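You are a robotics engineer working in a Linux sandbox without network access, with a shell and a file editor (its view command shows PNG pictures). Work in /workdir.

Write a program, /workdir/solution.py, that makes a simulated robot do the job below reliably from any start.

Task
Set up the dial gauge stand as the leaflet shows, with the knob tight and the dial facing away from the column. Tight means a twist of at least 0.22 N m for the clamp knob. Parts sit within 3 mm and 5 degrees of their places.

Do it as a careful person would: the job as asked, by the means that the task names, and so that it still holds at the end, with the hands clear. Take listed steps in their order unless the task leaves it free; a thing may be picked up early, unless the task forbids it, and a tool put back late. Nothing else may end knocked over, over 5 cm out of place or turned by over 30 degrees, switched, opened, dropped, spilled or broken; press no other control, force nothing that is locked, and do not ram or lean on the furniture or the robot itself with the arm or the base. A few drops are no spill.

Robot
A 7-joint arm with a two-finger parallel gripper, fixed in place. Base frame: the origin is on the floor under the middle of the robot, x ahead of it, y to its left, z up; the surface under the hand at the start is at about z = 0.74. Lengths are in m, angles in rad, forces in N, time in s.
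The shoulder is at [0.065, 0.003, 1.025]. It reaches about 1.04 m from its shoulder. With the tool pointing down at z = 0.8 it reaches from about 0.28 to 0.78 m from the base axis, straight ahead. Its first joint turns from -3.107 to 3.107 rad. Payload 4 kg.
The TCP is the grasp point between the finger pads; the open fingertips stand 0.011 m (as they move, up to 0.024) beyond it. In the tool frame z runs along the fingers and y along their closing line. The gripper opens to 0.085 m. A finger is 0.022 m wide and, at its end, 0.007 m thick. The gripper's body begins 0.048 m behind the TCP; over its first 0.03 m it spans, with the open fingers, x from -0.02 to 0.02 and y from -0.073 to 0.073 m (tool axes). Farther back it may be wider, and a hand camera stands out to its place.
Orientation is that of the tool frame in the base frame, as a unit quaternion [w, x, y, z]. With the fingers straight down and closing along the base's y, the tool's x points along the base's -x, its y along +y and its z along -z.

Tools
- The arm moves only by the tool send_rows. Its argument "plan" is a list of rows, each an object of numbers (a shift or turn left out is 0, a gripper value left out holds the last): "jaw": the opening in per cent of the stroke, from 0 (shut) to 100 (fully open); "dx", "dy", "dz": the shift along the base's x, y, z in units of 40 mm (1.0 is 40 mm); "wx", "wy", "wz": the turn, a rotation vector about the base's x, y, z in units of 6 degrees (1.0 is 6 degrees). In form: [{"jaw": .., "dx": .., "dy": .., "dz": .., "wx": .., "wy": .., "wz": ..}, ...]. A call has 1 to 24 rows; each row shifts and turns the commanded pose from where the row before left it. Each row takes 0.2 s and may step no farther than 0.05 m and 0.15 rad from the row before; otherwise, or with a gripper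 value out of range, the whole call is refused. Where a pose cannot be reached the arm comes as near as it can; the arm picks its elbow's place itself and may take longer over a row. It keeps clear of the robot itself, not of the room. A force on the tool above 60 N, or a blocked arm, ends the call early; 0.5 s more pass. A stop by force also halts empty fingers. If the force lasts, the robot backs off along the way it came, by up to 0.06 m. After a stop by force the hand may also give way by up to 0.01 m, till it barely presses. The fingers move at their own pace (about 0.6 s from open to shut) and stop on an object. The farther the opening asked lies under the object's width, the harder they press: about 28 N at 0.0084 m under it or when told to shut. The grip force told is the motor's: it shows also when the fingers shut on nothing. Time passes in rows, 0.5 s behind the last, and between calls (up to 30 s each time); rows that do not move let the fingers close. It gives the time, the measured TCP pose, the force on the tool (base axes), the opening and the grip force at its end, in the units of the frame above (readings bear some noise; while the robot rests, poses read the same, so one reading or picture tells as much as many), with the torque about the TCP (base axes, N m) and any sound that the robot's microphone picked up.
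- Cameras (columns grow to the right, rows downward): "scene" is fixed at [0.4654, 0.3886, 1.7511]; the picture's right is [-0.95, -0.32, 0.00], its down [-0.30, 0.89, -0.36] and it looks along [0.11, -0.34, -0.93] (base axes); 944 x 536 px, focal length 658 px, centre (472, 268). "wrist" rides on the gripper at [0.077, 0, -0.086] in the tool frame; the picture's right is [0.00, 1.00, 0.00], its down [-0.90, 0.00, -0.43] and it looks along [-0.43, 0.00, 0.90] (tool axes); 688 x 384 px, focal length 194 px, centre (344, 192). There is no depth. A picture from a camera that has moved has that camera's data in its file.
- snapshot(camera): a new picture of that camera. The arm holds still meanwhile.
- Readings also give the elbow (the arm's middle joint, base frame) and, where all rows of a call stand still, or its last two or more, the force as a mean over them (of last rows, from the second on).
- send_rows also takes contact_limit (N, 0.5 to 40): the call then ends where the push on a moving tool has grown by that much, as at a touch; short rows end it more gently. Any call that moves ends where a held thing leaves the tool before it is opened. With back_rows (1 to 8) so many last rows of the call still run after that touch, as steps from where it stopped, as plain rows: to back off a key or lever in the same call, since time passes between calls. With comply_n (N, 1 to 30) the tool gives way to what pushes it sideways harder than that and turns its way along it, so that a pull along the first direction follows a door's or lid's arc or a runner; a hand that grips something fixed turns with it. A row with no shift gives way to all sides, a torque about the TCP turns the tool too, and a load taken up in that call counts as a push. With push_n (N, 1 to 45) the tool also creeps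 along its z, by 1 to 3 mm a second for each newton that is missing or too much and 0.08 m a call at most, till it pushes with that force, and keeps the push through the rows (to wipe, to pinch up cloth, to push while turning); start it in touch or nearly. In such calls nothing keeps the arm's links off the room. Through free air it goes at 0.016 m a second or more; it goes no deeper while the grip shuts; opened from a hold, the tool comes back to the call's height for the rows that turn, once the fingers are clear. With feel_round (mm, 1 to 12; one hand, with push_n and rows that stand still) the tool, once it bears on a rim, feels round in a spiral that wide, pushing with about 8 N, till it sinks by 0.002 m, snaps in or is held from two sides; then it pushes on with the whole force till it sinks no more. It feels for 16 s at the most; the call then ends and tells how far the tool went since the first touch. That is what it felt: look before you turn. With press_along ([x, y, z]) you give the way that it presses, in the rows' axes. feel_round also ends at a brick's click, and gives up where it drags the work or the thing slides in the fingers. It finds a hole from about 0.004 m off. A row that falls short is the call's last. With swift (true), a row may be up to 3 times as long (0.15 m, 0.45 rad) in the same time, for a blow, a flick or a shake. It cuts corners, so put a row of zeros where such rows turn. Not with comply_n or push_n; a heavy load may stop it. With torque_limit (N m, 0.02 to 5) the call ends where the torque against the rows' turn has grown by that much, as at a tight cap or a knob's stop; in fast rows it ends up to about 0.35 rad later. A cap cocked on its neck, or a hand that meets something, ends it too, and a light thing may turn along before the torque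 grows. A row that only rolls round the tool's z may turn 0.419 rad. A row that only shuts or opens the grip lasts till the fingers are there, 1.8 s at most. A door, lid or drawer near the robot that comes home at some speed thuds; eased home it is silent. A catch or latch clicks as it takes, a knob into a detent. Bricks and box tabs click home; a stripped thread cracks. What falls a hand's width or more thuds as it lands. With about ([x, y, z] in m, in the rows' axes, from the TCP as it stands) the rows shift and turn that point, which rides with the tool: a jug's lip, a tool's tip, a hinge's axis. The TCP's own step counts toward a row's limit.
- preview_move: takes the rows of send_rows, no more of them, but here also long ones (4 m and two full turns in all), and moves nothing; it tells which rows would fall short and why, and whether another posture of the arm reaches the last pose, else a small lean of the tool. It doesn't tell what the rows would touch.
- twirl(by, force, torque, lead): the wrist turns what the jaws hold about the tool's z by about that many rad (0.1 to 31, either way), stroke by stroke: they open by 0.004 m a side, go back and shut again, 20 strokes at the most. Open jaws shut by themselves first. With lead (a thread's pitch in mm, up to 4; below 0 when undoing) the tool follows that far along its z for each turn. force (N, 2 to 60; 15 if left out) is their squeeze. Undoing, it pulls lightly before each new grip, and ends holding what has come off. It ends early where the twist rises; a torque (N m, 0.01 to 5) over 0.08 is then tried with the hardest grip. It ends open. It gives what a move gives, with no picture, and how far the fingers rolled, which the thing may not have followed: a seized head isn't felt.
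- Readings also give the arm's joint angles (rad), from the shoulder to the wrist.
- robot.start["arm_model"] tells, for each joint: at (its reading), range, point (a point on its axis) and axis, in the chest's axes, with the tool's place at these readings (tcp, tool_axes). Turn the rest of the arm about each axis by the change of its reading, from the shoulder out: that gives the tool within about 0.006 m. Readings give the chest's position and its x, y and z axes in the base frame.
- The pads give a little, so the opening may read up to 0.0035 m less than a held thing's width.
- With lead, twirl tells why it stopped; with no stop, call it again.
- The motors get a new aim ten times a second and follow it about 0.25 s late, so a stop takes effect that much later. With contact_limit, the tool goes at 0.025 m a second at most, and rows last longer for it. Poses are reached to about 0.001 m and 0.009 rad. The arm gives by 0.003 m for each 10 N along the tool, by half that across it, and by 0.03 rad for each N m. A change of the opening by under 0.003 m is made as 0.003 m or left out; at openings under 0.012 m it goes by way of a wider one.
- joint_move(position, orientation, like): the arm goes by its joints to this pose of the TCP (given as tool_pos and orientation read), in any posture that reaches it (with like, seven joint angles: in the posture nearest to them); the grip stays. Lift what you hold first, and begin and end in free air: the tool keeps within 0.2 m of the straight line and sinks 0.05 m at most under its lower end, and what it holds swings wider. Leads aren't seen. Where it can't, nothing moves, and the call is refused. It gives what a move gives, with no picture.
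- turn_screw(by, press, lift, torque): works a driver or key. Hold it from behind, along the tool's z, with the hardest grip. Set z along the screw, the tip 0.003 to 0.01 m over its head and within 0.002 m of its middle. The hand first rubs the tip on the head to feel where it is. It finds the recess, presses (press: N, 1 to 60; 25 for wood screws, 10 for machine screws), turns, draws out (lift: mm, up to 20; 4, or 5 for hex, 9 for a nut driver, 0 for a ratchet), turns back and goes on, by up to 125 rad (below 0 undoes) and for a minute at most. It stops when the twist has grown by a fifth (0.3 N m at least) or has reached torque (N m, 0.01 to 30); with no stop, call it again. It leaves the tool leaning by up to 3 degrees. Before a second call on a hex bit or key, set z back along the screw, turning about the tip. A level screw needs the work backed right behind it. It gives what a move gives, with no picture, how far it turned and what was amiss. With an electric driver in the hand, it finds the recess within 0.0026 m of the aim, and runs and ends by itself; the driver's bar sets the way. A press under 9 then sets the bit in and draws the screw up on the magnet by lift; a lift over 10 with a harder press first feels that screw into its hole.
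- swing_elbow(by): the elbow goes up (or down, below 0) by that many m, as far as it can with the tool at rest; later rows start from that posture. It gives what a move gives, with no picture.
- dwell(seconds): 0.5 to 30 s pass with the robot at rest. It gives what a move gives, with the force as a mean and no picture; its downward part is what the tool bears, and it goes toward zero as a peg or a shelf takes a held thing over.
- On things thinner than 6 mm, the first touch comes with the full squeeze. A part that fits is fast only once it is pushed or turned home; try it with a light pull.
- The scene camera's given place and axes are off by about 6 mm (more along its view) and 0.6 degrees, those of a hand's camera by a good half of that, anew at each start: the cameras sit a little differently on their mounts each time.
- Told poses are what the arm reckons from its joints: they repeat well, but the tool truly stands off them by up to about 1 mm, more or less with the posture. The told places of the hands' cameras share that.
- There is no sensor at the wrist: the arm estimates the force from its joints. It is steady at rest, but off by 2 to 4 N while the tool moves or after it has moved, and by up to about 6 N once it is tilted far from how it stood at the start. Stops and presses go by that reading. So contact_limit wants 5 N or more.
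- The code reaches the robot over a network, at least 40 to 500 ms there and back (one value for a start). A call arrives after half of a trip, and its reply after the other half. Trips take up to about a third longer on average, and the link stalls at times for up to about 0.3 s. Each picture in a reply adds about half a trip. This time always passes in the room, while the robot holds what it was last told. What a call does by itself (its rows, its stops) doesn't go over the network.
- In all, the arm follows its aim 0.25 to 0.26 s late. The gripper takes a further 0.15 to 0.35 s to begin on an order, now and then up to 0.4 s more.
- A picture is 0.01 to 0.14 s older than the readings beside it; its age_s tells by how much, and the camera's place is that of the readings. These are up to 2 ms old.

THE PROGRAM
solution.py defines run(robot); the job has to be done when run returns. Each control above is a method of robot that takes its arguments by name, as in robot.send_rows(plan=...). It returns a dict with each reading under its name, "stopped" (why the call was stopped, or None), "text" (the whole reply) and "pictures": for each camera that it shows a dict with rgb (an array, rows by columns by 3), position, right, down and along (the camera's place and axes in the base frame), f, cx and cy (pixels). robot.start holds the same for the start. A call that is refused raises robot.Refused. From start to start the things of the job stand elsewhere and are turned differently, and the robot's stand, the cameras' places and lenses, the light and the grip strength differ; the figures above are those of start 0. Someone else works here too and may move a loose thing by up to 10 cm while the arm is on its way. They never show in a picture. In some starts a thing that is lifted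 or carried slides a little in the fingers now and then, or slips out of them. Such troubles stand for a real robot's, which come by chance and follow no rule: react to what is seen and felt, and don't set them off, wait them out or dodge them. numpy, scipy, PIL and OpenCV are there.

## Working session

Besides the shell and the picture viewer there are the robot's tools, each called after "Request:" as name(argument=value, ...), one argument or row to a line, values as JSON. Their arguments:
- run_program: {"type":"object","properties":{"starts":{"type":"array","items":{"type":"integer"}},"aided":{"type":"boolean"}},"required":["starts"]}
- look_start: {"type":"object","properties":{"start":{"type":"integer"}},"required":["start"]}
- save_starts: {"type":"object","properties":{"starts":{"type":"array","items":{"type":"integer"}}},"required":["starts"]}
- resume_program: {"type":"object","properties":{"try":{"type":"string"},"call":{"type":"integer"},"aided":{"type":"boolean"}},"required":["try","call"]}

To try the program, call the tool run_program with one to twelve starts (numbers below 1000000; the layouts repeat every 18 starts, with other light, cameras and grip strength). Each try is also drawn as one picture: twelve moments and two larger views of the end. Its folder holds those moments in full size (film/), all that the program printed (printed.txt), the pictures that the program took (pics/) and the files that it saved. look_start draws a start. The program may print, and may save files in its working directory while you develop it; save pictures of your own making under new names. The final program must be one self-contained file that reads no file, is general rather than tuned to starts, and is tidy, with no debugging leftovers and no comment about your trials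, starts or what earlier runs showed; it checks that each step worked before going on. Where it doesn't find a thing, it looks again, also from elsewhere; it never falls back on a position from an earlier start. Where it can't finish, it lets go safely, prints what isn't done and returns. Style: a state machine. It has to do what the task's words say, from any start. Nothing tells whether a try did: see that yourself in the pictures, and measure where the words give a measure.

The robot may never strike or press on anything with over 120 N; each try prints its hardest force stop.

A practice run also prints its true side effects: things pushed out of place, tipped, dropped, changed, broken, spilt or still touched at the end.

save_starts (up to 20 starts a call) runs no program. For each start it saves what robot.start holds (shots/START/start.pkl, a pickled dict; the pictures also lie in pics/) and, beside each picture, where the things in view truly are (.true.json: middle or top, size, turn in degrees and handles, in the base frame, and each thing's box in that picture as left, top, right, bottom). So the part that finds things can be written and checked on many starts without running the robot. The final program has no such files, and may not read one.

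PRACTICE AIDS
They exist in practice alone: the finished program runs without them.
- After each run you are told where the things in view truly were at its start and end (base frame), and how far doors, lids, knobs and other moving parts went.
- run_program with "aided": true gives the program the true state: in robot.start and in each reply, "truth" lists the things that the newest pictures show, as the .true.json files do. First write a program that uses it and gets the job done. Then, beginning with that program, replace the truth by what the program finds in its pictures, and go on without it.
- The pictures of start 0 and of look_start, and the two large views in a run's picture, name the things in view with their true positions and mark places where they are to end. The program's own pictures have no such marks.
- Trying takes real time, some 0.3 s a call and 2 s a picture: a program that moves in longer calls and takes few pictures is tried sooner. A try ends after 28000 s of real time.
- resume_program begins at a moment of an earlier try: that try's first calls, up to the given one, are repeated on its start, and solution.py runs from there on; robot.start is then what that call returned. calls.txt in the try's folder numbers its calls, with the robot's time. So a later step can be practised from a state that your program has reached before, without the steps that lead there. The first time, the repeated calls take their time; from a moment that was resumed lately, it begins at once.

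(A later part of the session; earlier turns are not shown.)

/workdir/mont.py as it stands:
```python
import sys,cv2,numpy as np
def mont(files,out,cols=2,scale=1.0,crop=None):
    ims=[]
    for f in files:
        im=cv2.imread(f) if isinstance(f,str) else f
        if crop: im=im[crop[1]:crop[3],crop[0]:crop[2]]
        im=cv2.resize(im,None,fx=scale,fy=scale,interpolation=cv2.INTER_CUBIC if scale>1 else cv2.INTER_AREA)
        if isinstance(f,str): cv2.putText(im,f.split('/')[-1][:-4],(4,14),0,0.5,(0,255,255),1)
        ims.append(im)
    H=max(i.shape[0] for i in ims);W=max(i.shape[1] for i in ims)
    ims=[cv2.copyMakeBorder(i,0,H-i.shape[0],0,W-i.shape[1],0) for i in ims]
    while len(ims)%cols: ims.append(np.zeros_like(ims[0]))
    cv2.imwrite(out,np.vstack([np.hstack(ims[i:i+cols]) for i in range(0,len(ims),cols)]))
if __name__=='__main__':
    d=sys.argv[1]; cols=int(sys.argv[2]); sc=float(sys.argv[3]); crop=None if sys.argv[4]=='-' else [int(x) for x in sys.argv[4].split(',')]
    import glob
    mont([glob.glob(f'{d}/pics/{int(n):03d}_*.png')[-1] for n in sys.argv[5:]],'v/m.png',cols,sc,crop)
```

```bash
cd /workdir && cat src/f_job.py
```

```text
# ---------------------------------------------------------------------------- the job

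State = Enum("State", "SURVEY CALIBRATE CHOOSE SEARCH INSPECT APPROACH GRASP CARRY PARK ALIGN SEAT TIGHTEN "
                      "RELEASE CHECK RECOVER FINISH GIVE_UP END")
MOST_VISITS = {State.SURVEY: 3, State.SEARCH: 5, State.RECOVER: 8}      # for each part; 14 for other states
NEAR_LOOKS = [(0.47, 0.62, 0.3), (0.47, 0, 0.3), (0.47, -0.55, 0.3), (0.6, 0, 0.7)]     # distance, bearing, lean
FAR_LOOKS = [(0.70, -0.36, 0.3), (0.68, 0.03, 0.3), (0.70, 0.42, 0.3)]
SIDES = [(1.5, 0), (-1.5, 0), (0, 0.1), (0.7, 0.6), (-0.7, 0.6), (0, 0.6), (0, 1)]      # yaw, lean
WORK_AREA = np.array([0.65, 0.05, 0]), 0.6                                              # middle, radius
LOOSE = [BUSH, REST, BRACKET, GAUGE, KNOB, SLEEVE, ANVIL, CYLINDER]                     # the plainest last
BUSH_IN_REST = 0.042
WIDE_OPEN = 0.085
TWIST = 0.35                # N m, half as much again as a tight knob needs
THREAD_PITCH = 1.25         # mm


class Setback(Exception):
    """A step did not work; resume is the state to go on from, once the hand is empty."""

    def __init__(self, text, resume=State.INSPECT):
        super().__init__(text)
        self.resume = resume


class Job:
    """The state machine. Each state is the method of its name and returns the next state."""

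    def __init__(self, robot):
        self.arm = Arm(robot)
        self.bench = Bench(self.arm)
        self.places = self.bench.places
        self.views = []             # the latest views of the whole bench
        self.part = None            # the part whose turn it is
        self.spot = None            # where to look for it
        self.plan = None            # how it is taken, and where to
        self.offset = None          # that goal in the frame of its seat, None for a goal on the bench
        self.held = None            # its pose in the tool frame, while the fingers hold it
        self.outline = None         # its edges as they looked when it was taken
        self.tight = False
        self.setback = None         # the last setback
        self.resume = None          # the state to go on from when a part has been put back

    def run(self):
        state, visits = State.SURVEY, Counter()
        while state is not State.END:
            visits[state, self.part] += 1
            if visits[state, self.part] > MOST_VISITS.get(state, 14):
                state = State.GIVE_UP
            note("STATE", state.name, self.part and self.part.name)
            try:
                state = getattr(self, state.name.lower())()
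            except (Setback, self.arm.robot.Refused) as trouble:
                note("SETBACK", trouble)
                self.setback = trouble if isinstance(trouble, Setback) else Setback(str(trouble), State.SURVEY)
                state = State.END if state is State.GIVE_UP else State.RECOVER

    # -- moving

    def travel(self, goal):
        """Go to goal, clear of everything known; tell whether there is a way."""
        arm, skin = self.arm, hand_skin(self.arm.opening)
        if self.held:
            skin = np.vstack([skin, self.held(self.part.skin)])
        route = self.bench.route(goal, skin, self.part if self.held else None)
        if not route:
            return False
        out, into = route
        if ((norm(out.p - arm.aim.p) > 0.005 and not arm.move(out)) or not arm.swing(into)
                or (norm(goal.p - into.p) > 0.005 and not arm.move(goal, contact_limit=10))):
            raise Setback("the arm was stopped on its way")
        return True

    def holds_part(self):
        return abs(self.arm.opening - self.part.width) < 0.005 and self.arm.reading["finger_force"] > 5

    def check_hold(self):
        if not self.holds_part():
            raise Setback("it is not in the fingers")

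    def goal(self):
        return self.bench.seat(self.part) * self.offset if self.offset else self.plan.goal

    # -- looking

    def look_from(self, poses):
        skin = hand_skin(self.arm.opening)
        return [self.arm.look() for pose in poses if self.bench.is_free(pose, skin) and self.travel(pose)]

    def look_around(self, looks):
        return self.look_from(Pose(turn(bearing * Z) @ [distance, 0, self.bench.level + 0.23], hand_axes(bearing, lean))
                              for distance, bearing, lean in looks)

    def look_at(self, point, sides=SIDES, nearest=0.1):
        """Two views of the point, from the first of the sides that leave room for the hand."""
        poses, skin = [], hand_skin(self.arm.opening)
        for yaw, lean in sides:
            axes = hand_axes(np.arctan2(point[1], point[0]) + yaw, lean)
            tools = [Pose(point - distance * axes[:, 2], axes) for distance in nearest + np.array([0, 0.03, 0.07, 0.12])]
            poses += [tool for tool in tools if self.bench.is_free(tool, skin)][:1]
        return self.look_from(poses[:2])

    def on_seat(self, part, views):
        """How well the views show the part on or near its seat, and its pose there."""
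        seat, others = self.bench.seat(part), self.bench.solids(part)
        frame, shifts = Pose(seat.p), np.arange(-0.012, 0.0121, 0.001)
        if part.entry:
            steps, spread = grid([0], [0], np.arange(0, min(part.entry, 0.025), 0.001), [0], [0], [0]), [0, 0, 0.002]
        else:
            steps, spread = grid(shifts, shifts, [0], [0], [0], [0]), [0.002, 0.002, 0]
        views = closest_views(views, seat.p, 2)
        pose = best_match(views, part, seat, steps, frame, others)
        pose, share = fit(views, part, pose, spread + [0, 0.02 * (part is BRACKET), 0.01 * (part is BRACKET)], frame,
                          others, reaches=(3, 2, 1.5, 1.5))
        note("on seat", part.name, share, (pose.p - seat.p) * 1000, np.degrees(turn_vector(pose.R @ seat.R.T)))
        return share, pose

    def find(self, thing, views, centre, radius, least):
        """Look for the thing around centre and enter its place; tell whether it was found.

        The part whose turn it is may have fallen, so it is sought in every way and on every top.
        """
        bench, fallen = self.bench, thing is self.part
        tops = [(bench.solids(thing), bench.level, "bench", centre, radius)]
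        for host in (BASE, REST):
            if fallen and host in self.places and norm((self.places[host].p - centre)[:2]) < radius + 0.1:
                top, *others = host.placed(self.places[host])
                tops.append((others + bench.solids(thing, host), top.pose.p[2] + top.half[2], top.tone,
                             top.pose.p, norm(top.half[:2])))
        ways = list(itertools.product(thing.restings if fallen else thing.restings[:1], tops))
        if thing is BUSH:
            ways.append((Pose(), (bench.solids(BUSH, REST), bench.level + BUSH_IN_REST, "white", centre, radius)))
        sightings = [Pattern(thing, resting).search(views, *top) for resting, top in ways]
        if fallen:
            sightings.append(self.on_seat(thing, views))
        merit, pose = max(sightings, key=lambda sighting: sighting[0])
        note("find", thing.name, merit, pose, [each[0] for each in sightings])
        if merit > least:
            draw("find", closest_views(views, pose.p, 1)[0], [(thing, pose)])
            self.places[thing] = pose
        return merit > least

    def find_others(self, views, centre, radius):
        """Enter the places of the other things around centre that are new or have moved."""
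        for thing in LOOSE:
            pose = self.places.get(thing)
            if thing is self.part or (thing in self.bench.seated() and thing is not CYLINDER):
                continue
            if not pose:
                near_bush = thing is REST and BUSH in self.places
                self.find(thing, views, *((self.places[BUSH].p, 0.05) if near_bush else (centre, radius)), 0.25)
            elif norm((pose.p - centre)[:2]) < radius:
                if follow(views, thing, pose, self.bench.solids(thing))[1] < 0.45:
                    self.find(thing, views, centre, radius, 0.55)

    def follow_stand(self, view):
        """Keep up with the base, which stands loose, and with the bracket, which has some play on it."""
        bench, old = self.bench, self.places[BASE]
        others = bench.solids(self.part, *bench.seated())
        others += self.part.placed(view.tool * self.held if self.held else self.places[self.part])
        new, share = fit([view], bench.stand(), old, [0.002, 0.002, 0, 0, 0, 0.02], blockers=others)
        note("stand", share, (new.p - old.p) * 1000, np.degrees(turn_vector(new.R @ old.R.T)[2]))
        if share < 0.3:
            raise Setback("the base is not where it was", State.SURVEY)
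        step = np.r_[new.p - old.p, turn_vector(new.R @ old.R.T)]
        pushed = norm(step[:3]) > 0.002 and share > 0.5 and tilt(view.tool, -1) < 0.9
        bench.move_stand(old.nudged(step * (1 if pushed else 0.4), Pose(old.p)))
        if self.tight and self.part is BUSH:
            seat = bench.seat(BRACKET)
            self.places[BRACKET], share = fit([view], BRACKET, seat, [0, 0.0003, 0, 0, 0, 0.01], Pose(seat.p, seat.R),
                                              others + bench.solids(BRACKET, BUSH), reaches=(3, 2, 1.5))
            note("bracket", share, (self.places[BRACKET].p - seat.p) * 1000, np.degrees(turn_vector(self.places[BRACKET].R @ seat.R.T)[2]))

    def follow_held(self, view):
        """Keep up with the held part, which may slide or tip in the fingers."""
        part, pose = self.part, view.tool * self.held
        hold = min(part.holds, key=lambda each: norm(self.held(each)))
        frame = Pose(pose(hold), view.tool.R)
        shifts, tips = np.arange(-0.009, 0.0091, 0.001), np.linspace(-0.2, 0.2, 9) if part.period else [0]
        seen = best_match([view], self.outline, pose, grid(shifts, [0], shifts, [0], tips, [0]), frame)
        seen, share = fit([view], self.outline, seen, [0.002, 0.0005, 0.002, 0, 0.15 * max(tips), 0], frame,
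                          reaches=(3, 2, 1.5, 1.5))
        _, unmoved = fit([view], self.outline, pose, [0.0005, 0.0005, 0.0005, 0, 0, 0], frame, reaches=(1.5,))
        slide = norm(seen(part.skin) - pose(part.skin)).max()
        note("held", share, unmoved, (seen(hold) - pose(hold)) * 1000, np.degrees(turn_vector(seen.R @ pose.R.T)))
        if slide > 0.0015 and share > max(0.45, unmoved + 0.1):
            self.held = view.tool.inverse() * seen
        elif unmoved < 0.3:
            raise Setback("it has shifted in the fingers")

    # -- the states

    def survey(self):
        """Look over the whole bench and find the base."""
        bench = self.bench
        self.arm.grip(WIDE_OPEN)
        self.views = self.look_around(NEAR_LOOKS)
        merit, base = Pattern(bench.stand(), Pose()).search(self.views, [], bench.level, "bench", *WORK_AREA)
        note("base", merit, base)
        if merit > 0.2:
            bench.move_stand(base)
            self.note_leaflet()
        self.views += self.look_around(FAR_LOOKS) if BASE in self.places else []
        if merit <= 0.2:
            raise Setback("the base is not in sight", State.SURVEY)
        return State.CALIBRATE

    def note_leaflet(self):
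        leaflet = find_leaflet(self.views, self.bench.level, self.places[BASE].p)
        if leaflet:
            self.places[LEAFLET] = leaflet

    def calibrate(self):
        """Learn how the camera sits on its mount from the base, seen from several sides; find the parts."""
        bench, stand = self.bench, self.bench.stand()
        middle = self.places[BASE]((stand.skin[:, 2].max() - 0.04) * Z)
        axes = [hand_axes(*way) for way in ((1.5, 0.5), (1.5, 0), (0, 0), (0, 0.5), (-1.5, 0), (-1.5, 0.5))]
        views = self.look_from(Pose(middle - 0.09 * each[:, 2], each) for each in axes)
        self.views += views
        base, _ = fit(self.views, stand, self.places[BASE], [0.01, 0.01, 0.01, 0, 0, 0.05],
                      reaches=(12, 10, 8, 6, 4, 3), mount_spread=[0.004] * 3 + [0.008] * 3)
        turns = [fit(views or self.views, stand, base * Pose(R=turn(quarter * np.pi / 2 * Z)),
                     [0.001, 0.001, 0, 0, 0, 0.01], reaches=(3, 2)) for quarter in range(4)]
        base, share = fit(self.views, stand, max(turns, key=lambda entry: entry[1])[0],
                          [0.003, 0.003, 0.003, 0, 0, 0.02], mount_spread=[0.002] * 3 + [0.006] * 3)
        note("calibrated", share, base, self.arm.mount * 1000, [each[1] for each in turns])
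        if share < 0.3:
            raise Setback("the base does not look as it should", State.SURVEY)
        bench.move_stand(base)
        bench.level = base.p[2]
        self.note_leaflet()
        if self.part and not self.find(self.part, self.views, *WORK_AREA, 0.25):
            self.places.pop(self.part, None)
        self.find_others(self.views, *WORK_AREA)
        return State.CHOOSE

    def left_to_do(self):
        return [part for part in PARTS if part not in self.bench.seated() or (part is KNOB and not self.tight)]

    def choose(self):
        """Take the next part in the leaflet's order."""
        self.part = next(iter(self.left_to_do()), None)
        if not self.part:
            return State.FINISH
        return State.APPROACH if self.part in self.places else State.SEARCH

    def search(self):
        """Look for the part all over the bench."""
        self.arm.grip(WIDE_OPEN)
        self.views = self.look_around(NEAR_LOOKS + FAR_LOOKS)
        if not self.find(self.part, self.views, *WORK_AREA, 0.25):
            raise Setback("it is not in sight", State.SURVEY)
        self.find_others(self.views, *WORK_AREA)
        self.spot = self.places[self.part](self.part.middle)
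        return State.INSPECT

    def inspect(self):
        """Look closely at the spot where the part ought to be."""
        self.arm.grip(WIDE_OPEN)
        views, spot = self.look_at(self.spot), self.spot
        self.places.pop(self.part, None)
        if not views or not self.find(self.part, views, spot, 0.17, 0.42):
            return State.SEARCH
        self.find_others(views, spot, 0.12)
        self.spot = self.places[self.part](self.part.middle)
        return State.INSPECT if norm((self.spot - spot)[:2]) > 0.05 else State.CHOOSE

    def approach(self):
        """Plan the grip, go before it and make sure that the part still lies there."""
        bench, part, pose = self.bench, self.part, self.places[self.part]
        self.spot = pose(part.middle)
        fitting = bench.plan_fitting(part, pose)
        self.plan = fitting or bench.plan_parking(part, pose, self.views)
        if not self.plan:
            raise Setback("there is no way to take it")
        self.offset = fitting and bench.seat(part).inverse() * fitting.goal
        pose = self.places[part] = self.plan.pose
        note("plan", "fit" if fitting else "park", self.plan.cost, pose * self.plan.grip, self.plan.goal * self.plan.grip)
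        self.arm.grip(part.width + GAP)
        if not self.travel(bench.hover(part, pose, self.plan.grip)):
            raise Setback("there is no clear way to it")
        view = self.arm.look()
        seen, share = follow([view], part, pose, bench.solids(part))
        moved = norm(seen(part.skin) - pose(part.skin)).max()
        draw("hover", view, [(part, seen)])
        note("hover", share, moved * 1000, (seen.p - pose.p) * 1000, np.degrees(turn_vector(seen.R @ pose.R.T)[2]))
        if share < 0.42:
            return State.INSPECT
        self.places[part] = seen
        return State.GRASP if moved < 0.005 else State.APPROACH

    def grasp(self):
        """Take the part, see how it sits in the fingers and lift it."""
        arm, part, pose = self.arm, self.part, self.places[self.part]
        hover = self.bench.hover(part, pose, self.plan.grip)
        arm.move(hover)
        if not arm.move(pose * self.plan.grip, step=0.003, contact_limit=8):
            arm.move(hover, step=0.008)
            raise Setback("the fingers met something")
        arm.grip(0)
        self.held = self.plan.grip.inverse()
        self.check_hold()
        view, others = arm.look(), self.bench.solids(part)
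        pose, share = fit([view], part, pose, [0.002, 0.002, 0, 0, 0, 0.05 * part.shows_yaw(pose)], blockers=others)
        draw("grasp", view, [(part, pose)])
        note("grasped", share, arm.opening, ((arm.tool.inverse() * pose).p - self.held.p) * 1000, np.degrees(turn_vector(pose.R @ (arm.tool * self.held).R.T)))
        self.places[part], self.held = pose, arm.tool.inverse() * pose
        self.outline = Outline(view, part, pose, others)
        off = pose.p - self.bench.seat(part).p
        if self.offset and norm(off[:2]) < 0.003 and off[2] < part.entry - 0.002 and part.entry:
            return State.SEAT
        arm.shift(0.025 * Z, step=0.008)
        self.check_hold()
        return State.CARRY

    def carry(self):
        above = self.part.entry + 0.016 if self.offset else 0.02
        if not self.travel(self.arm.eased(self.goal().shifted(above * Z) * self.held.inverse())):
            raise Setback("there is no clear way with it")
        self.check_hold()
        return State.ALIGN if self.offset else State.PARK

    def park(self):
        """Set the part down."""
        self.arm.shift(-0.028 * Z, step=0.0012, contact_limit=6)
        self.places[self.part] = self.goal()
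        return State.RELEASE

    def align(self):
        """Bring the part straight above its seat."""
        arm, part = self.arm, self.part
        for _ in range(3):
            view = arm.look()
            self.follow_held(view)
            self.follow_stand(view)
            draw("align", view, [(part, view.tool * self.held), (self.bench.stand(), self.places[BASE])])
            now, goal = arm.aim * self.held, self.goal()
            note("align", (now.p - goal.p) * 1000, np.degrees(turn_vector(now.R @ goal.R.T)))
            spin = turn_vector(goal.R @ now.R.T) if part.period else np.cross(now.R[:, 2], Z)
            tool = arm.aim.turned(spin, now.p).shifted(goal.p + (part.entry + 0.007) * Z - now.p)
            far = norm((tool.p - arm.aim.p)[:2]) > 0.002
            arm.move(tool, step=0.003, contact_limit=8)
            self.check_hold()
            if not far:
                break
        return State.SEAT

    def seat(self):
        """Lower the part till it is home: lightly, then firmly, then feeling round for its guide."""
        arm, part = self.arm, self.part
        home = self.goal().p[2] + (part.entry - 0.0005) * (part is KNOB)

        def left():
            return (arm.tool * self.held).p[2] - home

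        def lower(to, **options):
            arm.move(arm.tool.shifted((to - left()) * Z), **options)

        beyond = 0.004 if self.offset.p[2] < 0.001 else 0
        arm.shift(-(left() + beyond) * Z, step=0.0012, contact_limit=7)
        for feel in (0, 3, 6):
            self.check_hold()
            note("seating", left() * 1000, arm.force, arm.reading["moment"])
            if left() < (0.005 if feel or not part.entry else 0.002):
                break
            if feel and part.entry:
                arm.do("send_rows", plan=[{"dz": 0}] * 6, push_n=12, feel_round=feel, press_along=[0, 0, -1])
                arm.aim = arm.tool
            lower(-1.5 * beyond, step=0.001, contact_limit=16)
        self.check_hold()
        note("seated", left() * 1000, arm.force)
        if left() > 0.006:
            raise Setback("it does not go home")
        self.places[part] = self.goal()
        return State.TIGHTEN if part is KNOB else State.RELEASE

    def tighten(self):
        """Screw the knob down till it resists the twist twice running, the second time at once."""
        arm, resisted = self.arm, False
        for _ in range(5):
            arm.do("twirl", by=18, force=20, torque=TWIST, lead=THREAD_PITCH)
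            resists = "torque asked for" in (arm.reading["stopped"] or "")
            note("twirl", arm.reading["fingers rolled"], arm.reading["stopped"])
            self.tight = resisted and resists and arm.reading["fingers rolled"] < 1.5
            if self.tight or (arm.reading["stopped"] and not resists):
                break
            resisted = resists
        arm.aim = arm.tool
        return State.RELEASE

    def release(self):
        """Let go and draw the fingers back."""
        arm, part = self.arm, self.part
        arm.grip(part.width + GAP)
        pose, grip, self.held = arm.tool * self.held, self.held.inverse(), None
        self.spot = pose(part.middle)
        arm.move(self.bench.hover(part, pose, grip), step=0.008)
        resume, self.resume = self.resume, None
        return resume or (State.CHECK if self.offset else State.APPROACH)

    def check(self):
        """See whether the part sits in its place."""
        part, view = self.part, self.arm.look()
        if part is not GAUGE:
            self.follow_stand(view)
        share, pose = self.on_seat(part, [view])
        draw("check", view, [(part, pose), (BASE, self.places[BASE])])
        self.places[part] = pose
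        if share < 0.45 or part not in self.bench.seated():
            return State.INSPECT
        self.places[part] = self.bench.seat(part) if part.entry else pose
        return State.CHOOSE

    def recover(self):
        """After a setback: put a held part back where it came from, or note where it fell."""
        arm, part = self.arm, self.part
        arm.aim = arm.tool
        if self.held and self.holds_part():
            low = (arm.tool * self.held).p[2] - self.bench.seat(part).p[2]
            arm.shift(np.clip(part.entry + 0.016 - low, 0.005, 0.09) * Z, step=0.004, contact_limit=15)
            self.offset, self.resume = None, State.SURVEY
            self.plan = self.plan._replace(goal=self.plan.pose)
            return State.CARRY
        if self.held:
            self.spot = np.r_[(arm.tool * self.held)(part.middle)[:2], self.bench.level]
            self.places.pop(part, None)
            self.held = self.resume = None
            arm.grip(part.width + GAP)
            arm.shift(-0.02 * arm.tool.R[:, 2], step=0.008)
        return self.setback.resume if self.spot is not None and part else State.SURVEY

    def finish(self):
        """Draw the hand clear and look the stand over."""
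        self.arm.grip(WIDE_OPEN)
        views = self.look_at(self.places[BASE](0.09 * Z), [(0.5, 0.9), (-0.5, 0.9)] + SIDES, 0.15)
        unseen = [part.name for part in PARTS if not views or self.on_seat(part, views)[0] < 0.3]
        draw("finish", views[-1], [(self.bench.stand(), self.places[BASE])])
        print("The stand is set up." + (f" Not seen in the last look: {', '.join(unseen)}." if unseen else ""))
        return State.END

    def give_up(self):
        """Say what is not done, set down what is held and draw the hand clear."""
        arm = self.arm
        print(f"Not done: {', '.join(part.name for part in self.left_to_do()) or 'the last look'}."
              f" Last trouble: {self.setback or 'it was not found in place'}.")
        arm.aim = arm.tool
        if self.held and self.holds_part():
            arm.shift((self.bench.level - (arm.tool * self.held)(self.part.skin)[:, 2].min() - 0.005) * Z,
                      step=0.002, contact_limit=6)
            arm.grip(self.part.width + GAP)
            arm.shift(-0.04 * arm.tool.R[:, 2], step=0.008)
        self.held = None
        self.look_around(NEAR_LOOKS[1:2])
        return State.END


def run(robot):
    Job(robot).run()
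```

```bash
cd /workdir && cat src/z_dev.py build.py ed.py lg.sh ov.py tr.py rp.py
```

```text
# ---- development only
import json, os, pickle, time, traceback
np.set_printoptions(precision=2, suppress=True, linewidth=200)
REPLAY = None
EXP = None
JOB = []
_init = Job.__init__
def _init2(s, r): JOB.append(s); _init(s, r)
Job.__init__ = _init2
OUT = "."
_calls = []
def _fmt(a):
    if isinstance(a, Pose):
        return "P[%.4f %.4f %.4f|x %s z %s]" % (*a.p, a.R[:, 0].round(2), a.R[:, 2].round(2))
    if isinstance(a, (float, np.floating)): return "%.4g" % a
    if isinstance(a, (list, tuple)): return "[" + " ".join(map(_fmt, a)) + "]"
    return str(a)
def note(*a):
    with open(OUT + "/log.txt", "a") as f: f.write("%d " % len(_calls) + " ".join(map(_fmt, a)) + "\n")
def draw(name, v, items, k=3, pad=25):
    os.makedirs(OUT + "/ov", exist_ok=True)
    P = [pose(v.seen_edges(t, pose, [s for u, q in items if u is not t for s in u.placed(q)], 3 * norm(pose.p - v.camera.p) / v.focal)[0]) for t, pose in items]
    uv = v.pixels(np.vstack(P + [items[0][1].p[None]]))
    a = np.clip(uv.min(0) - pad, 0, v.size - 20).astype(int); b = np.clip(uv.max(0) + pad, a + 10, v.size).astype(int)
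    im = cv2.resize(np.clip(v.image, 0, 255).astype(np.uint8)[a[1]:b[1], a[0]:b[0], ::-1], None, fx=k, fy=k, interpolation=cv2.INTER_CUBIC)
    for q in (uv - a + .5) * k - .5:
        x, y = np.rint(q).astype(int)
        if 0 <= y < im.shape[0] - 1 and 0 <= x < im.shape[1] - 1: im[y:y + 2, x:x + 2] = (0, 0, 255)
    cv2.imwrite(OUT + "/ov/%03d_%s.jpg" % (len(_calls), name), im)
def _slim(r):
    r = dict(r)
    if "pictures" in r: r["pictures"] = {k: {**p, "rgb": cv2.imencode(".png", np.asarray(p["rgb"]))[1]} for k, p in r["pictures"].items()}
    return r
def _fat(r):
    r = dict(r)
    if "pictures" in r: r["pictures"] = {k: {**p, "rgb": cv2.imdecode(p["rgb"], 1)} for k, p in r["pictures"].items()}
    return r
class Done(BaseException): pass
class Recorder:
    def __init__(self, robot, replay):
        self.robot, self.old = robot, []
        self.Refused = robot.Refused if robot else type("Refused", (Exception,), {})
        if replay:
            start, calls = pickle.load(open(replay[0] + "/rec.pkl", "rb"))
            self.start, self.old = _fat(start), calls[:replay[1]]
        else: self.start = robot.start
    def __getattr__(self, name):
        def call(**k):
            n = len(_calls)
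            if n < len(self.old):
                if self.old[n][0] != name: note("MISMATCH", name, self.old[n][0]); raise Done()
                r = self.old[n][2]; _calls.append(self.old[n]); r = _fat(r) if isinstance(r, dict) else self.Refused(r)
            else:
                if not self.robot: raise Done()
                if EXP and not self.__dict__.get("in_exp"):
                    self.in_exp = True; EXP(JOB[0]); raise Done()
                try: r = getattr(self.robot, name)(**k); _calls.append((name, k, _slim(r)))
                except self.Refused as e: r = e; _calls.append((name, k, str(e)))
            if isinstance(r, Exception): note("  REFUSED", name, str(r)); raise r
            if name != "snapshot":
                rows = k.get("plan") or []
                s = np.array([sum(w.get(a, 0) for w in rows) for a in ("dx", "dy", "dz")]) * 40
                note("  .", name, "%dx%s" % (len(rows), s.round(1)) if rows else "", {a: b for a, b in k.items() if a not in ("plan", "position", "orientation", "like")} or "",
                     r.get("tool_pos"), "F", r.get("force"), "w", r.get("width"), r.get("finger_force"), "t", r.get("clock"), r.get("stopped") or "")
            return r
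        return call
_run = run
def run(robot):
    rec = Recorder(robot, REPLAY); t = time.process_time()
    try: _run(rec)
    except Done: pass
    except Exception: note(traceback.format_exc()); print(traceback.format_exc()[-600:])
    note("cpu", time.process_time() - t)
    if robot: pickle.dump((_slim(rec.start), _calls), open(OUT + "/rec.pkl", "wb"))
import sys,glob,re
mode=sys.argv[1]
src=''.join(open(f).read() for f in sorted(glob.glob('/workdir/src/[a-y]_*.py')))
if mode=='final':
    src=''.join(l for l in src.splitlines(True) if not re.match(r'\s*(note|draw)\(',l))
else:
    dev=open('/workdir/src/z_dev.py').read()
    if len(sys.argv)>3: dev=dev.replace('REPLAY = None','REPLAY = (%r, %d)'%('/workdir/runs/'+sys.argv[2],int(sys.argv[3])))
    src+=dev
    if mode=='exp': src+=open('/workdir/exp.py').read()
    if mode=='replay':
        import os,shutil; shutil.rmtree('/tmp/rp',ignore_errors=True); os.makedirs('/tmp/rp')
        exec(compile(src.replace('OUT = "."','OUT = "/tmp/rp"'),'solution','exec'),globals()); run(None); sys.exit()
open('/workdir/solution.py','w').write(src); compile(src,'s','exec')
def sub(f,a,b,c=1):
    f='/workdir/src/'+f+'.py'; s=open(f).read(); assert a in s,(f,a); open(f,'w').write(s.replace(a,b) if c==0 else s.replace(a,b,c))
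def between(f,a,b,new):
    f='/workdir/src/'+f+'.py'; s=open(f).read(); i=s.index(a); j=s.index(b,i) if b else len(s); open(f,'w').write(s[:i]+new+s[j:])
#!/bin/bash
# lg.sh RUN [from to]: the notes of a run, without moves
d=$(ls -d /workdir/runs/$1* | head -1)
if [ -n "$2" ]; then awk -v a=$2 -v b=$3 '$1>=a && $1<=b' $d/log.txt | sed "s/; the commanded.*//; s/the force on the tool changed by as much as was asked/CONTACT/; s/'contact_limit'/cl/" | cut -c1-${4:-170}
else grep -v "^[0-9]*   \. \|STATE" $d/log.txt | sed 's/P\[\([^|]*\)|[^]]*\][^]]*\]\]/P[\1]/g' | cut -c1-150; fi
import sys,glob
from mont import mont
d=glob.glob(f'/workdir/runs/{sys.argv[1]}*')[0] if sys.argv[1]!='rp' else '/tmp/rp'
fs=[f for f in sorted(glob.glob(d+'/ov/*.jpg')) if int(sys.argv[2])<=int(f.split('/')[-1][:3])<=int(sys.argv[3])]
import cv2
ims=[]
H=int(sys.argv[4]) if len(sys.argv)>4 else 400
for f in fs:
    im=cv2.imread(f); k=H/max(im.shape[:2]); im=cv2.resize(im,None,fx=k,fy=k,interpolation=cv2.INTER_AREA if k<1 else cv2.INTER_CUBIC); cv2.putText(im,f.split('/')[-1][:-4],(4,14),0,0.5,(0,255,255),1); ims.append(im)
mont(ims,'/workdir/v/m.png',min(len(ims),max(1,1600//H)))
import sys,glob,pickle
# tr.py RUN name from to : truth of a thing through the calls
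s,C=pickle.load(open(glob.glob(f'/workdir/runs/{sys.argv[1]}*')[0]+'/rec.pkl','rb')); last=None
for n,(name,k,r) in enumerate(C):
    if isinstance(r,str) or not int(sys.argv[3])<=n+1<=int(sys.argv[4]): continue
    for t in r.get('truth',[]):
        if sys.argv[2] in t['name'] and 'leaflet' not in t['name']:
            d=(t['centre'],t['yaw'],t['tilt'],t['foot_top_z'])
            if d!=last: print(n+1,name,t['name'],*d)
            last=d
import sys,glob,pickle,json,time,os
from mont import mont
exec(compile(''.join(open(f).read() for f in sorted(glob.glob('/workdir/src/[a-z]_*.py'))),'src','exec'))
OUT='/tmp/rp'; os.makedirs(OUT,exist_ok=True)
def load(run,mount=None):
    s,C=pickle.load(open(glob.glob(f'/workdir/runs/{run}*')[0]+'/rec.pkl','rb'))
    class R: start=s
    a=Arm(R); V={}
    if mount is not None: a.mount=mount
    for n,(name,k,r) in enumerate(C):
        if isinstance(r,str): continue
        if name=='snapshot': V[n+1]=(lambda r=r,t=a.tool,o=a.opening: View(_fat(r)['pictures']['wrist'],a.mount,t,o))
        elif 'tool_pos' in r: a.reading=r
    return a,V,C
def tones_im(v): return (np.dstack([v.tones['blue']+v.tones['black']*.6,v.tones['bench']*.6,v.tones['steel']])*v.free[...,None]*255).clip(0,255).astype(np.uint8)
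def rgb_im(v): return np.clip(v.image,0,255).astype(np.uint8)[...,::-1].copy()
```

```bash
cd /workdir && ls runs/ && ./lg.sh 016*20 | head -150
```

```text
002_start4
003_start0
004_start0
005_start0
006_start1
007_start0
008_start11
008_start12
008_start13
008_start14
008_start15
008_start16
008_start2
008_start3
008_start4
008_start5
008_start7
008_start9
009_start1
010_start1
011_start1
012_start1
013_start10
013_start13
013_start2
013_start8
014_start8
015_start16
016_start18
016_start20
016_start21
016_start22
016_start24
016_start25
016_start26
016_start27
9 base 0.6698 P[0.6850 -0.0113 0.7400]
27 calibrated 0.8139 P[0.6847 -0.0099 0.7398] [-2.19  1.05  1.29  4.16  5.49 -4.93] [0.771 0.276 0.5913 0.2679]
27 find flanged bush 0.8277 P[0.7074 -0.1308 0.7818] [0 0.8277]
27 find gauge rest 0.9256 P[0.7078 -0.1608 0.7398] [0.9256]
27 find gauge bracket 0.907 P[0.5469 0.1578 0.7398] [0.907]
27 find dial gauge 0.6813 P[0.7595 -0.2779 0.7398] [0.6813]
27 find clamp knob 0.683 P[0.5222 -0.1614 0.7398] [0.683]
27 find height sleeve 0.9217 P[0.5493 -0.0081 0.7398] [0.9217]
27 find grooved anvil 0.9718 P[0.6780 0.1837 0.7398] [0.9718]
27 find setting cylinder 0.9882 P[0.7898 0.1565 0.7398] [0.9882]
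27 plan fit 0.004481 P[0.6780 0.1837 0.7647] P[0.6527 -0.0100 0.8047]
31 hover 0.7753 0.6985 [-0.58 -0.39  0.  ] 0
35 grasped 0.7749 0.0441 [ 0.6   0.49 -0.02] [ 0.24 -0.08  0.18]
36 SETBACK it is not in the fingers
44 on seat grooved anvil 0 [0. 0. 0.] [0. 0. 0.]
44 find grooved anvil 0.9912 P[0.6786 0.1831 0.7398] [0.9912 0 0]
44 plan fit 0.004359 P[0.6786 0.1831 0.7647] P[0.6527 -0.0100 0.8047]
48 hover 0.7878 1.266 [-1.22 -0.32  0.  ] 0
52 grasped 0.822 0.0441 [0.26 0.72 0.49] [0.1  0.13 0.05]
55 SETBACK the arm was stopped on its way
62 on seat grooved anvil 0.3088 [ 0.    0.   -1.47] [0. 0. 0.]
62 find grooved anvil 0.5602 P[0.6457 -0.0274 0.7794] [0.2248 0.5602 0.4155 0.3088]
62 plan fit 0.05873 P[0.6457 -0.0274 0.8043] P[0.6527 -0.0100 0.8047]
66 hover 0.2376 3.186 [-0.65  3.12  0.  ] 0
71 on seat grooved anvil 0.3505 [ 0.    0.   -0.15] [0. 0. 0.]
71 find grooved anvil 0.5757 P[0.6824 -0.0544 0.7794] [0.2901 0.5757 0.4228 0.3505]
71 plan fit 0.0366 P[0.6824 -0.0544 0.8043] P[0.6527 -0.0100 0.8047]
75 hover 0.3471 5.067 [ 3.2  -3.93  0.  ] 0
82 on seat grooved anvil 0.2709 [0.   0.   1.65] [0. 0. 0.]
82 find grooved anvil 0.6238 P[0.6657 -0.0512 0.7794] [0.4793 0.6238 0.265 0.2709]
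82 plan fit 0.01952 P[0.6657 -0.0512 0.8043] P[0.6527 -0.0100 0.8047]
86 hover 0.2345 3.459 [ 3.45 -0.27  0.  ] 0
92 on seat grooved anvil 0.3357 [0.   0.   1.09] [0. 0. 0.]
92 find grooved anvil 0.5752 P[0.6511 -0.0446 0.7794] [0.422 0.5752 0.3699 0.3357]
92 plan fit 0.06159 P[0.6511 -0.0446 0.8043] P[0.6527 -0.0100 0.8047]
96 hover 0.3405 5.727 [-4.24 -3.84  0.  ] 0
101 on seat grooved anvil 0.2795 [0.   0.   1.65] [0. 0. 0.]
101 find grooved anvil 0.4835 P[0.6488 -0.0435 0.7794] [0.3035 0.4835 0.3539 0.2795]
101 plan fit 0.06144 P[0.6488 -0.0435 0.8043] P[0.6527 -0.0100 0.8047]
105 hover 0.2855 2.54 [-1.84 -1.75  0.  ] 0
110 on seat grooved anvil 0.2557 [0.   0.   5.91] [0. 0. 0.]
110 find grooved anvil 0.6382 P[0.6741 0.0640 0.7794] [0.3058 0.6382 0.4133 0.2557]
116 on seat grooved anvil 0.1918 [0.   0.   7.31] [0. 0. 0.]
116 find grooved anvil 0.6111 P[0.6739 0.0639 0.7794] [0.1951 0.6111 0 0.1918]
116 plan fit 0.01213 P[0.6739 0.0639 0.8043] P[0.6527 -0.0100 0.8047]
120 hover 0.7258 0.5506 [-0.34 -0.43  0.  ] 0
124 grasped 0.5777 0.0435 [-0.6  -0.11  0.48] [0. 0. 0.]
129 held 0.9798 0.9798 [ 0.16 -0.26  0.2 ] [0. 0. 0.]
129 stand 0.8221 [0.23 0.05 0.  ] -0.1186
129 align [-0.09 -0.05 24.  ] [0.   0.   0.05]
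131 seating 4.7 [ 0.  -1.2 -1. ] [0.1 0.14 0.12]
132 seating -0.3009 [-5.7 -2.7  8.6] [0.32 0.03 0.16]
132 seated -0.3009 [-5.7 -2.7  8.6]
135 stand 0.8005 [-0.57  0.1   0.  ] 0.05385
135 on seat grooved anvil 0.9114 [0.   0.   0.52] [0. 0. 0.]
135 plan fit 0.8182 P[0.7872 0.1558 0.7701] P[0.6499 -0.0099 0.8241]
140 hover 0.8381 0.4818 [-0.31 -0.37  0.  ] 0
144 grasped 0.8571 0.0249 [-0.37  0.14  0.02] [0.05 0.03 0.14]
149 held 0.8571 0.8669 [-0.07 -0.27  0.62] [0. 0. 0.]
149 stand 0.7829 [-0.36 -0.05  0.  ] 0.05045
149 align [ 0.14  0.03 16.  ] [ 0.    0.   -0.02]
151 seating -0.3026 [-1.4 -0.7  4.2] [-0.01 0 0.13]
151 seated -0.3026 [-1.4 -0.7  4.2]
154 stand 0.8188 [-0.08 -0.27  0.  ] 0.01355
154 on seat setting cylinder 0.7162 [0.1  0.07 0.  ] [0. 0. 0.]
154 plan fit 0.003199 P[0.5493 -0.0081 0.7877] P[0.7124 -0.0100 0.8277]
159 hover 0.9369 0.06551 [ 0.06 -0.03  0.  ] 0
163 grasped 0.8217 0.0319 [-0.35  0.57  0.57] [0. 0. 0.]
168 held 0.8831 0.8795 [0.78 0.23 0.4 ] [0. 0. 0.]
168 stand 0.8056 [0.77 0.43 0.  ] -0.02331
168 align [-0.31 -0.17 89.  ] [0.   0.   0.01]
172 seating 0.001228 [-3.  -0.8  6.8] [-0.01 0.1 0.04]
172 seated 0.001228 [-3.  -0.8  6.8]
175 stand 0.7559 [-0.31 -0.14  0.  ] 0.07763
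175 on seat height sleeve 0.9853 [ 0.    0.   -0.71] [0. 0. 0.]
175 plan fit 0.09515 P[0.5403 0.1623 0.7668] P[0.7046 -0.0099 0.8588]
180 hover 0.8588 0.4572 [ 0.23 -0.26  0.  ] -0.2041
184 grasped 0.8199 0.0359 [-0.87  1.03  0.42] [ 0.07  0.22 -0.01]
189 held 0.907 0.9067 [-0.12  0.51  0.64] [ 0.   -0.12 -0.  ]
189 stand 0.7173 [-0.33  0.06  0.  ] 0.3092
189 align [ 0.13 -0.08 37.  ] [ 0.    0.   -0.12]
192 seating 0.0151 [-3.5 -1.4  7.4] [0.13 -0.06 0.07]
192 seated 0.0151 [-3.5 -1.4  7.4]
195 stand 0.7644 [ 0.31 -0.04  0.  ] 0.1302
195 on seat gauge bracket 0.8506 [0.   0.   0.74] [-0.   -1.6  -0.16]
195 plan fit 0.009259 P[0.5222 -0.1614 0.7698] P[0.7126 -0.0098 0.8838]
200 hover 0.7833 0.2979 [0.12 0.27 0.  ] 0
204 grasped 0.8418 0.0359 [0.08 0.71 0.69] [-0.1   0.13  0.06]
209 held 0.8932 0.8738 [-0.19  0.43  0.55] [0. 0. 0.]
209 stand 0.6984 [0.23 0.19 0.  ] -0.1773
209 align [-0.09 -0.04 23.  ] [-0.    0.    0.07]
211 seating -0.1021 [-1.8 -2.6  3.7] [0.29 0.06 0.17]
211 seated -0.1021 [-1.8 -2.6  3.7]
212 twirl 15.53 None
213 twirl 12.57 None
214 twirl 5.166 the twist at the wrist rose to the torque asked for
215 twirl 0.017 the twist at the wrist rose to the torque asked for
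218 stand 0.8216 [-0.7   0.12  0.  ] -0.01569
218 on seat clamp knob 0.8764 [0.   0.   0.07] [0. 0. 0.]
218 plan fit 0.008211 P[0.7074 -0.1308 0.8285] P[0.6524 -0.0099 0.8805]
223 hover 0.8209 0.2849 [-0.28  0.01  0.  ] 0
227 grasped 0.6415 0.0213 [-0.75  0.54  0.11] [-0.13 -0.1   0.17]
232 held 0.8536 0.868 [-1.08  0.09 -0.89] [0. 0. 0.]
232 stand 0.8438 [ 0.04 -0.05  0.  ] -0.2332
232 bracket 0.831 [ 0.   -0.13  0.  ] -0.2912
232 align [-0.02 -0.21 36.  ] [ 0.   -0.    0.38]
235 seating 0.09967 [-2.9 -1.1  7.9] [0.13 -0.02 0.15]
235 seated 0.09967 [-2.9 -1.1  7.9]
238 stand 0.8351 [0.48 0.01 0.  ] -0.07014
238 bracket 0.76 [ 0.   -0.05  0.  ] -0.3082
238 on seat flanged bush 0.8431 [ 0.    0.   -1.04] [0. 0. 0.]
238 plan fit 2.866 P[0.7529 -0.2767 0.7658] P[0.6361 -0.0048 0.8984]
243 hover 0.1339 17.69 [-3.46 -3.83  0.  ] -9.095
249 on seat dial gauge 0 [0. 0. 0.] [0. 0. 0.]
249 find dial gauge 0.7593 P[0.7385 -0.3411 0.7398] [0.7593 0 0]
254 on seat dial gauge 0 [0. 0. 0.] [0. 0. 0.]
254 find dial gauge 0.8502 P[0.7387 -0.3409 0.7398] [0.8502 0 0]
254 plan fit 2.069 P[0.7339 -0.3325 0.7665] P[0.6353 -0.0094 0.9034]
259 hover 0.6078 2.826 [ 1.13 -2.02  0.  ] 1.054
263 grasped 0.7105 0.056 [-1.23 -0.03  1.96] [-0.05 -0.02 -1.82]
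266 SETBACK the arm was stopped on its way
273 on seat dial gauge 0 [0. 0. 0.] [0. 0. 0.]
273 find dial gauge 0.8203 P[0.7481 -0.3401 0.7398] [0.8203 0 0]
273 plan fit 2.655 P[0.7421 -0.3325 0.7665] P[0.6354 -0.0069 0.9031]
278 hover 0.6213 1.675 [ 1.23 -0.89  0.  ] -0.3172
282 grasped 0.6417 0.056 [-0.96 -0.66  1.36] [-0.01  0.06  0.51]
287 held 0.8368 0.7982 [-0.34 -0.99  0.51] [ 0.  0. -0.]
287 stand 0.7134 [ 0.71 -0.35  0.  ] -0.2626
287 align [-0.28  0.1  64.  ] [-0.    0.    0.11]
291 seating -2.098 [-1.  -2.3  3.3] [0.16 0.14 0.34]
291 seated -2.098 [-1.  -2.3  3.3]
294 on seat dial gauge 0.5678 [ 0.    0.   -0.43] [0. 0. 0.]
300 on seat grooved anvil 0.7539 [0.   0.   0.52] [0. 0. 0.]
300 on seat setting cylinder 0.5 [-12.52   0.37   0.  ] [0. 0. 0.]
300 on seat height sleeve 0.9448 [0.   0.   1.72] [0. 0. 0.]
300 on seat gauge bracket 0.602 [-0.    0.    2.08] [ 0.   -0.04 -0.21]
300 on seat clamp knob 0.7582 [0.   0.   0.75] [0. 0. 0.]
300 on seat flanged bush 0 [ 0.    0.   10.25] [0. 0. 0.]
300 on seat dial gauge 0.5966 [0.   0.   0.06] [0. 0. 0.]
300 cpu 61.26
```

```bash
cd /workdir && python tr.py 016*20 anvil 1 130; python ov.py 016*20 60 121 260; ./lg.sh 016*20 52 62
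```

```text
1 send_rows grooved anvil [0.678, 0.183, 0.747] -27.0 0 [0.74, 0.754]
34 send_rows grooved anvil [0.679, 0.183, 0.747] -27.0 0 [0.74, 0.754]
36 send_rows grooved anvil [0.679, 0.183, 0.747] -26.0 0 [0.74, 0.754]
53 send_rows grooved anvil [0.678, 0.183, 0.772] -26.0 0 [0.765, 0.779]
54 send_rows grooved anvil [0.678, 0.183, 0.841] -26.0 0 [0.833, 0.848]
55 joint_move grooved anvil [0.674, 0.064, 0.787] -31.0 0 [0.78, 0.794]
125 send_rows grooved anvil [0.674, 0.063, 0.812] -31.0 0 [0.805, 0.819]
126 send_rows grooved anvil [0.674, 0.063, 0.831] -31.0 0 [0.824, 0.839]
127 joint_move grooved anvil [0.654, -0.01, 0.832] -31.0 0 [0.825, 0.839]
128 send_rows grooved anvil [0.654, -0.01, 0.811] -31.0 0 [0.804, 0.819]
129 snapshot grooved anvil [0.654, -0.01, 0.812] -31.0 0 [0.804, 0.819]
130 send_rows grooved anvil [0.654, -0.01, 0.802] -31.0 0 [0.795, 0.809]
52 grasped 0.822 0.0441 [0.26 0.72 0.49] [0.1  0.13 0.05]
53   . send_rows 4x[ 0.  0. 25.]  [0.6771 0.1827 0.7899] F [0.5 -0.8 -0.7] w 0.0441 43.4 t 136.1 
53 STATE CARRY grooved anvil
54   . send_rows 3x[ 0.  0. 70.]  [0.677 0.1828 0.8587] F [-0.9 -0.7 -3.2] w 0.0441 43.7 t 137.8 
55   . joint_move   [0.6628 0.0178 0.8521] F [-1.2 -2.4 -1] w 0.0101 3.1 t 139.5 the held thing left the tool
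55 SETBACK the arm was stopped on its way
55 STATE RECOVER grooved anvil
56   . send_rows 1x[0 0 0]  [0.6628 0.0221 0.8517] F [-1.4 -0.2 -0.1] w 0.0557 0 t 141 
57   . send_rows 3x[-0. -0. 20.]  [0.6628 0.0224 0.8721] F [-0.9 -2 -0.8] w 0.0557 0 t 142.2 
57 STATE INSPECT grooved anvil
58   . send_rows 1x[0 0 0]  [0.6629 0.0222 0.8722] F [-0.9 -1.9 -0.7] w 0.0851 0 t 143.8 
59   . joint_move   [0.6631 0.0173 0.9102] F [0.1 -0.2 -1] w 0.0851 0 t 149.3 
61   . joint_move   [0.6629 0.0171 0.91] F [-0.8 -1.2 -1.4] w 0.0851 0.1 t 159.4 
62 on seat grooved anvil 0.3088 [ 0.    0.   -1.47] [0. 0. 0.]
62 find grooved anvil 0.5602 P[0.6457 -0.0274 0.7794|x [1. 0. 0.] z [0. 0. 1.]] [0.2248 0.5602 0.4155 0.3088]
62 STATE CHOOSE grooved anvil
62 STATE APPROACH grooved anvil
62 plan fit 0.05873 P[0.6457 -0.0274 0.8043|x [0.87 0.5  0.  ] z [ 0.  0. -1.]] P[0.6527 -0.0100 0.8047|x [1. 0. 0.] z [ 0.  0. -1.]]
```

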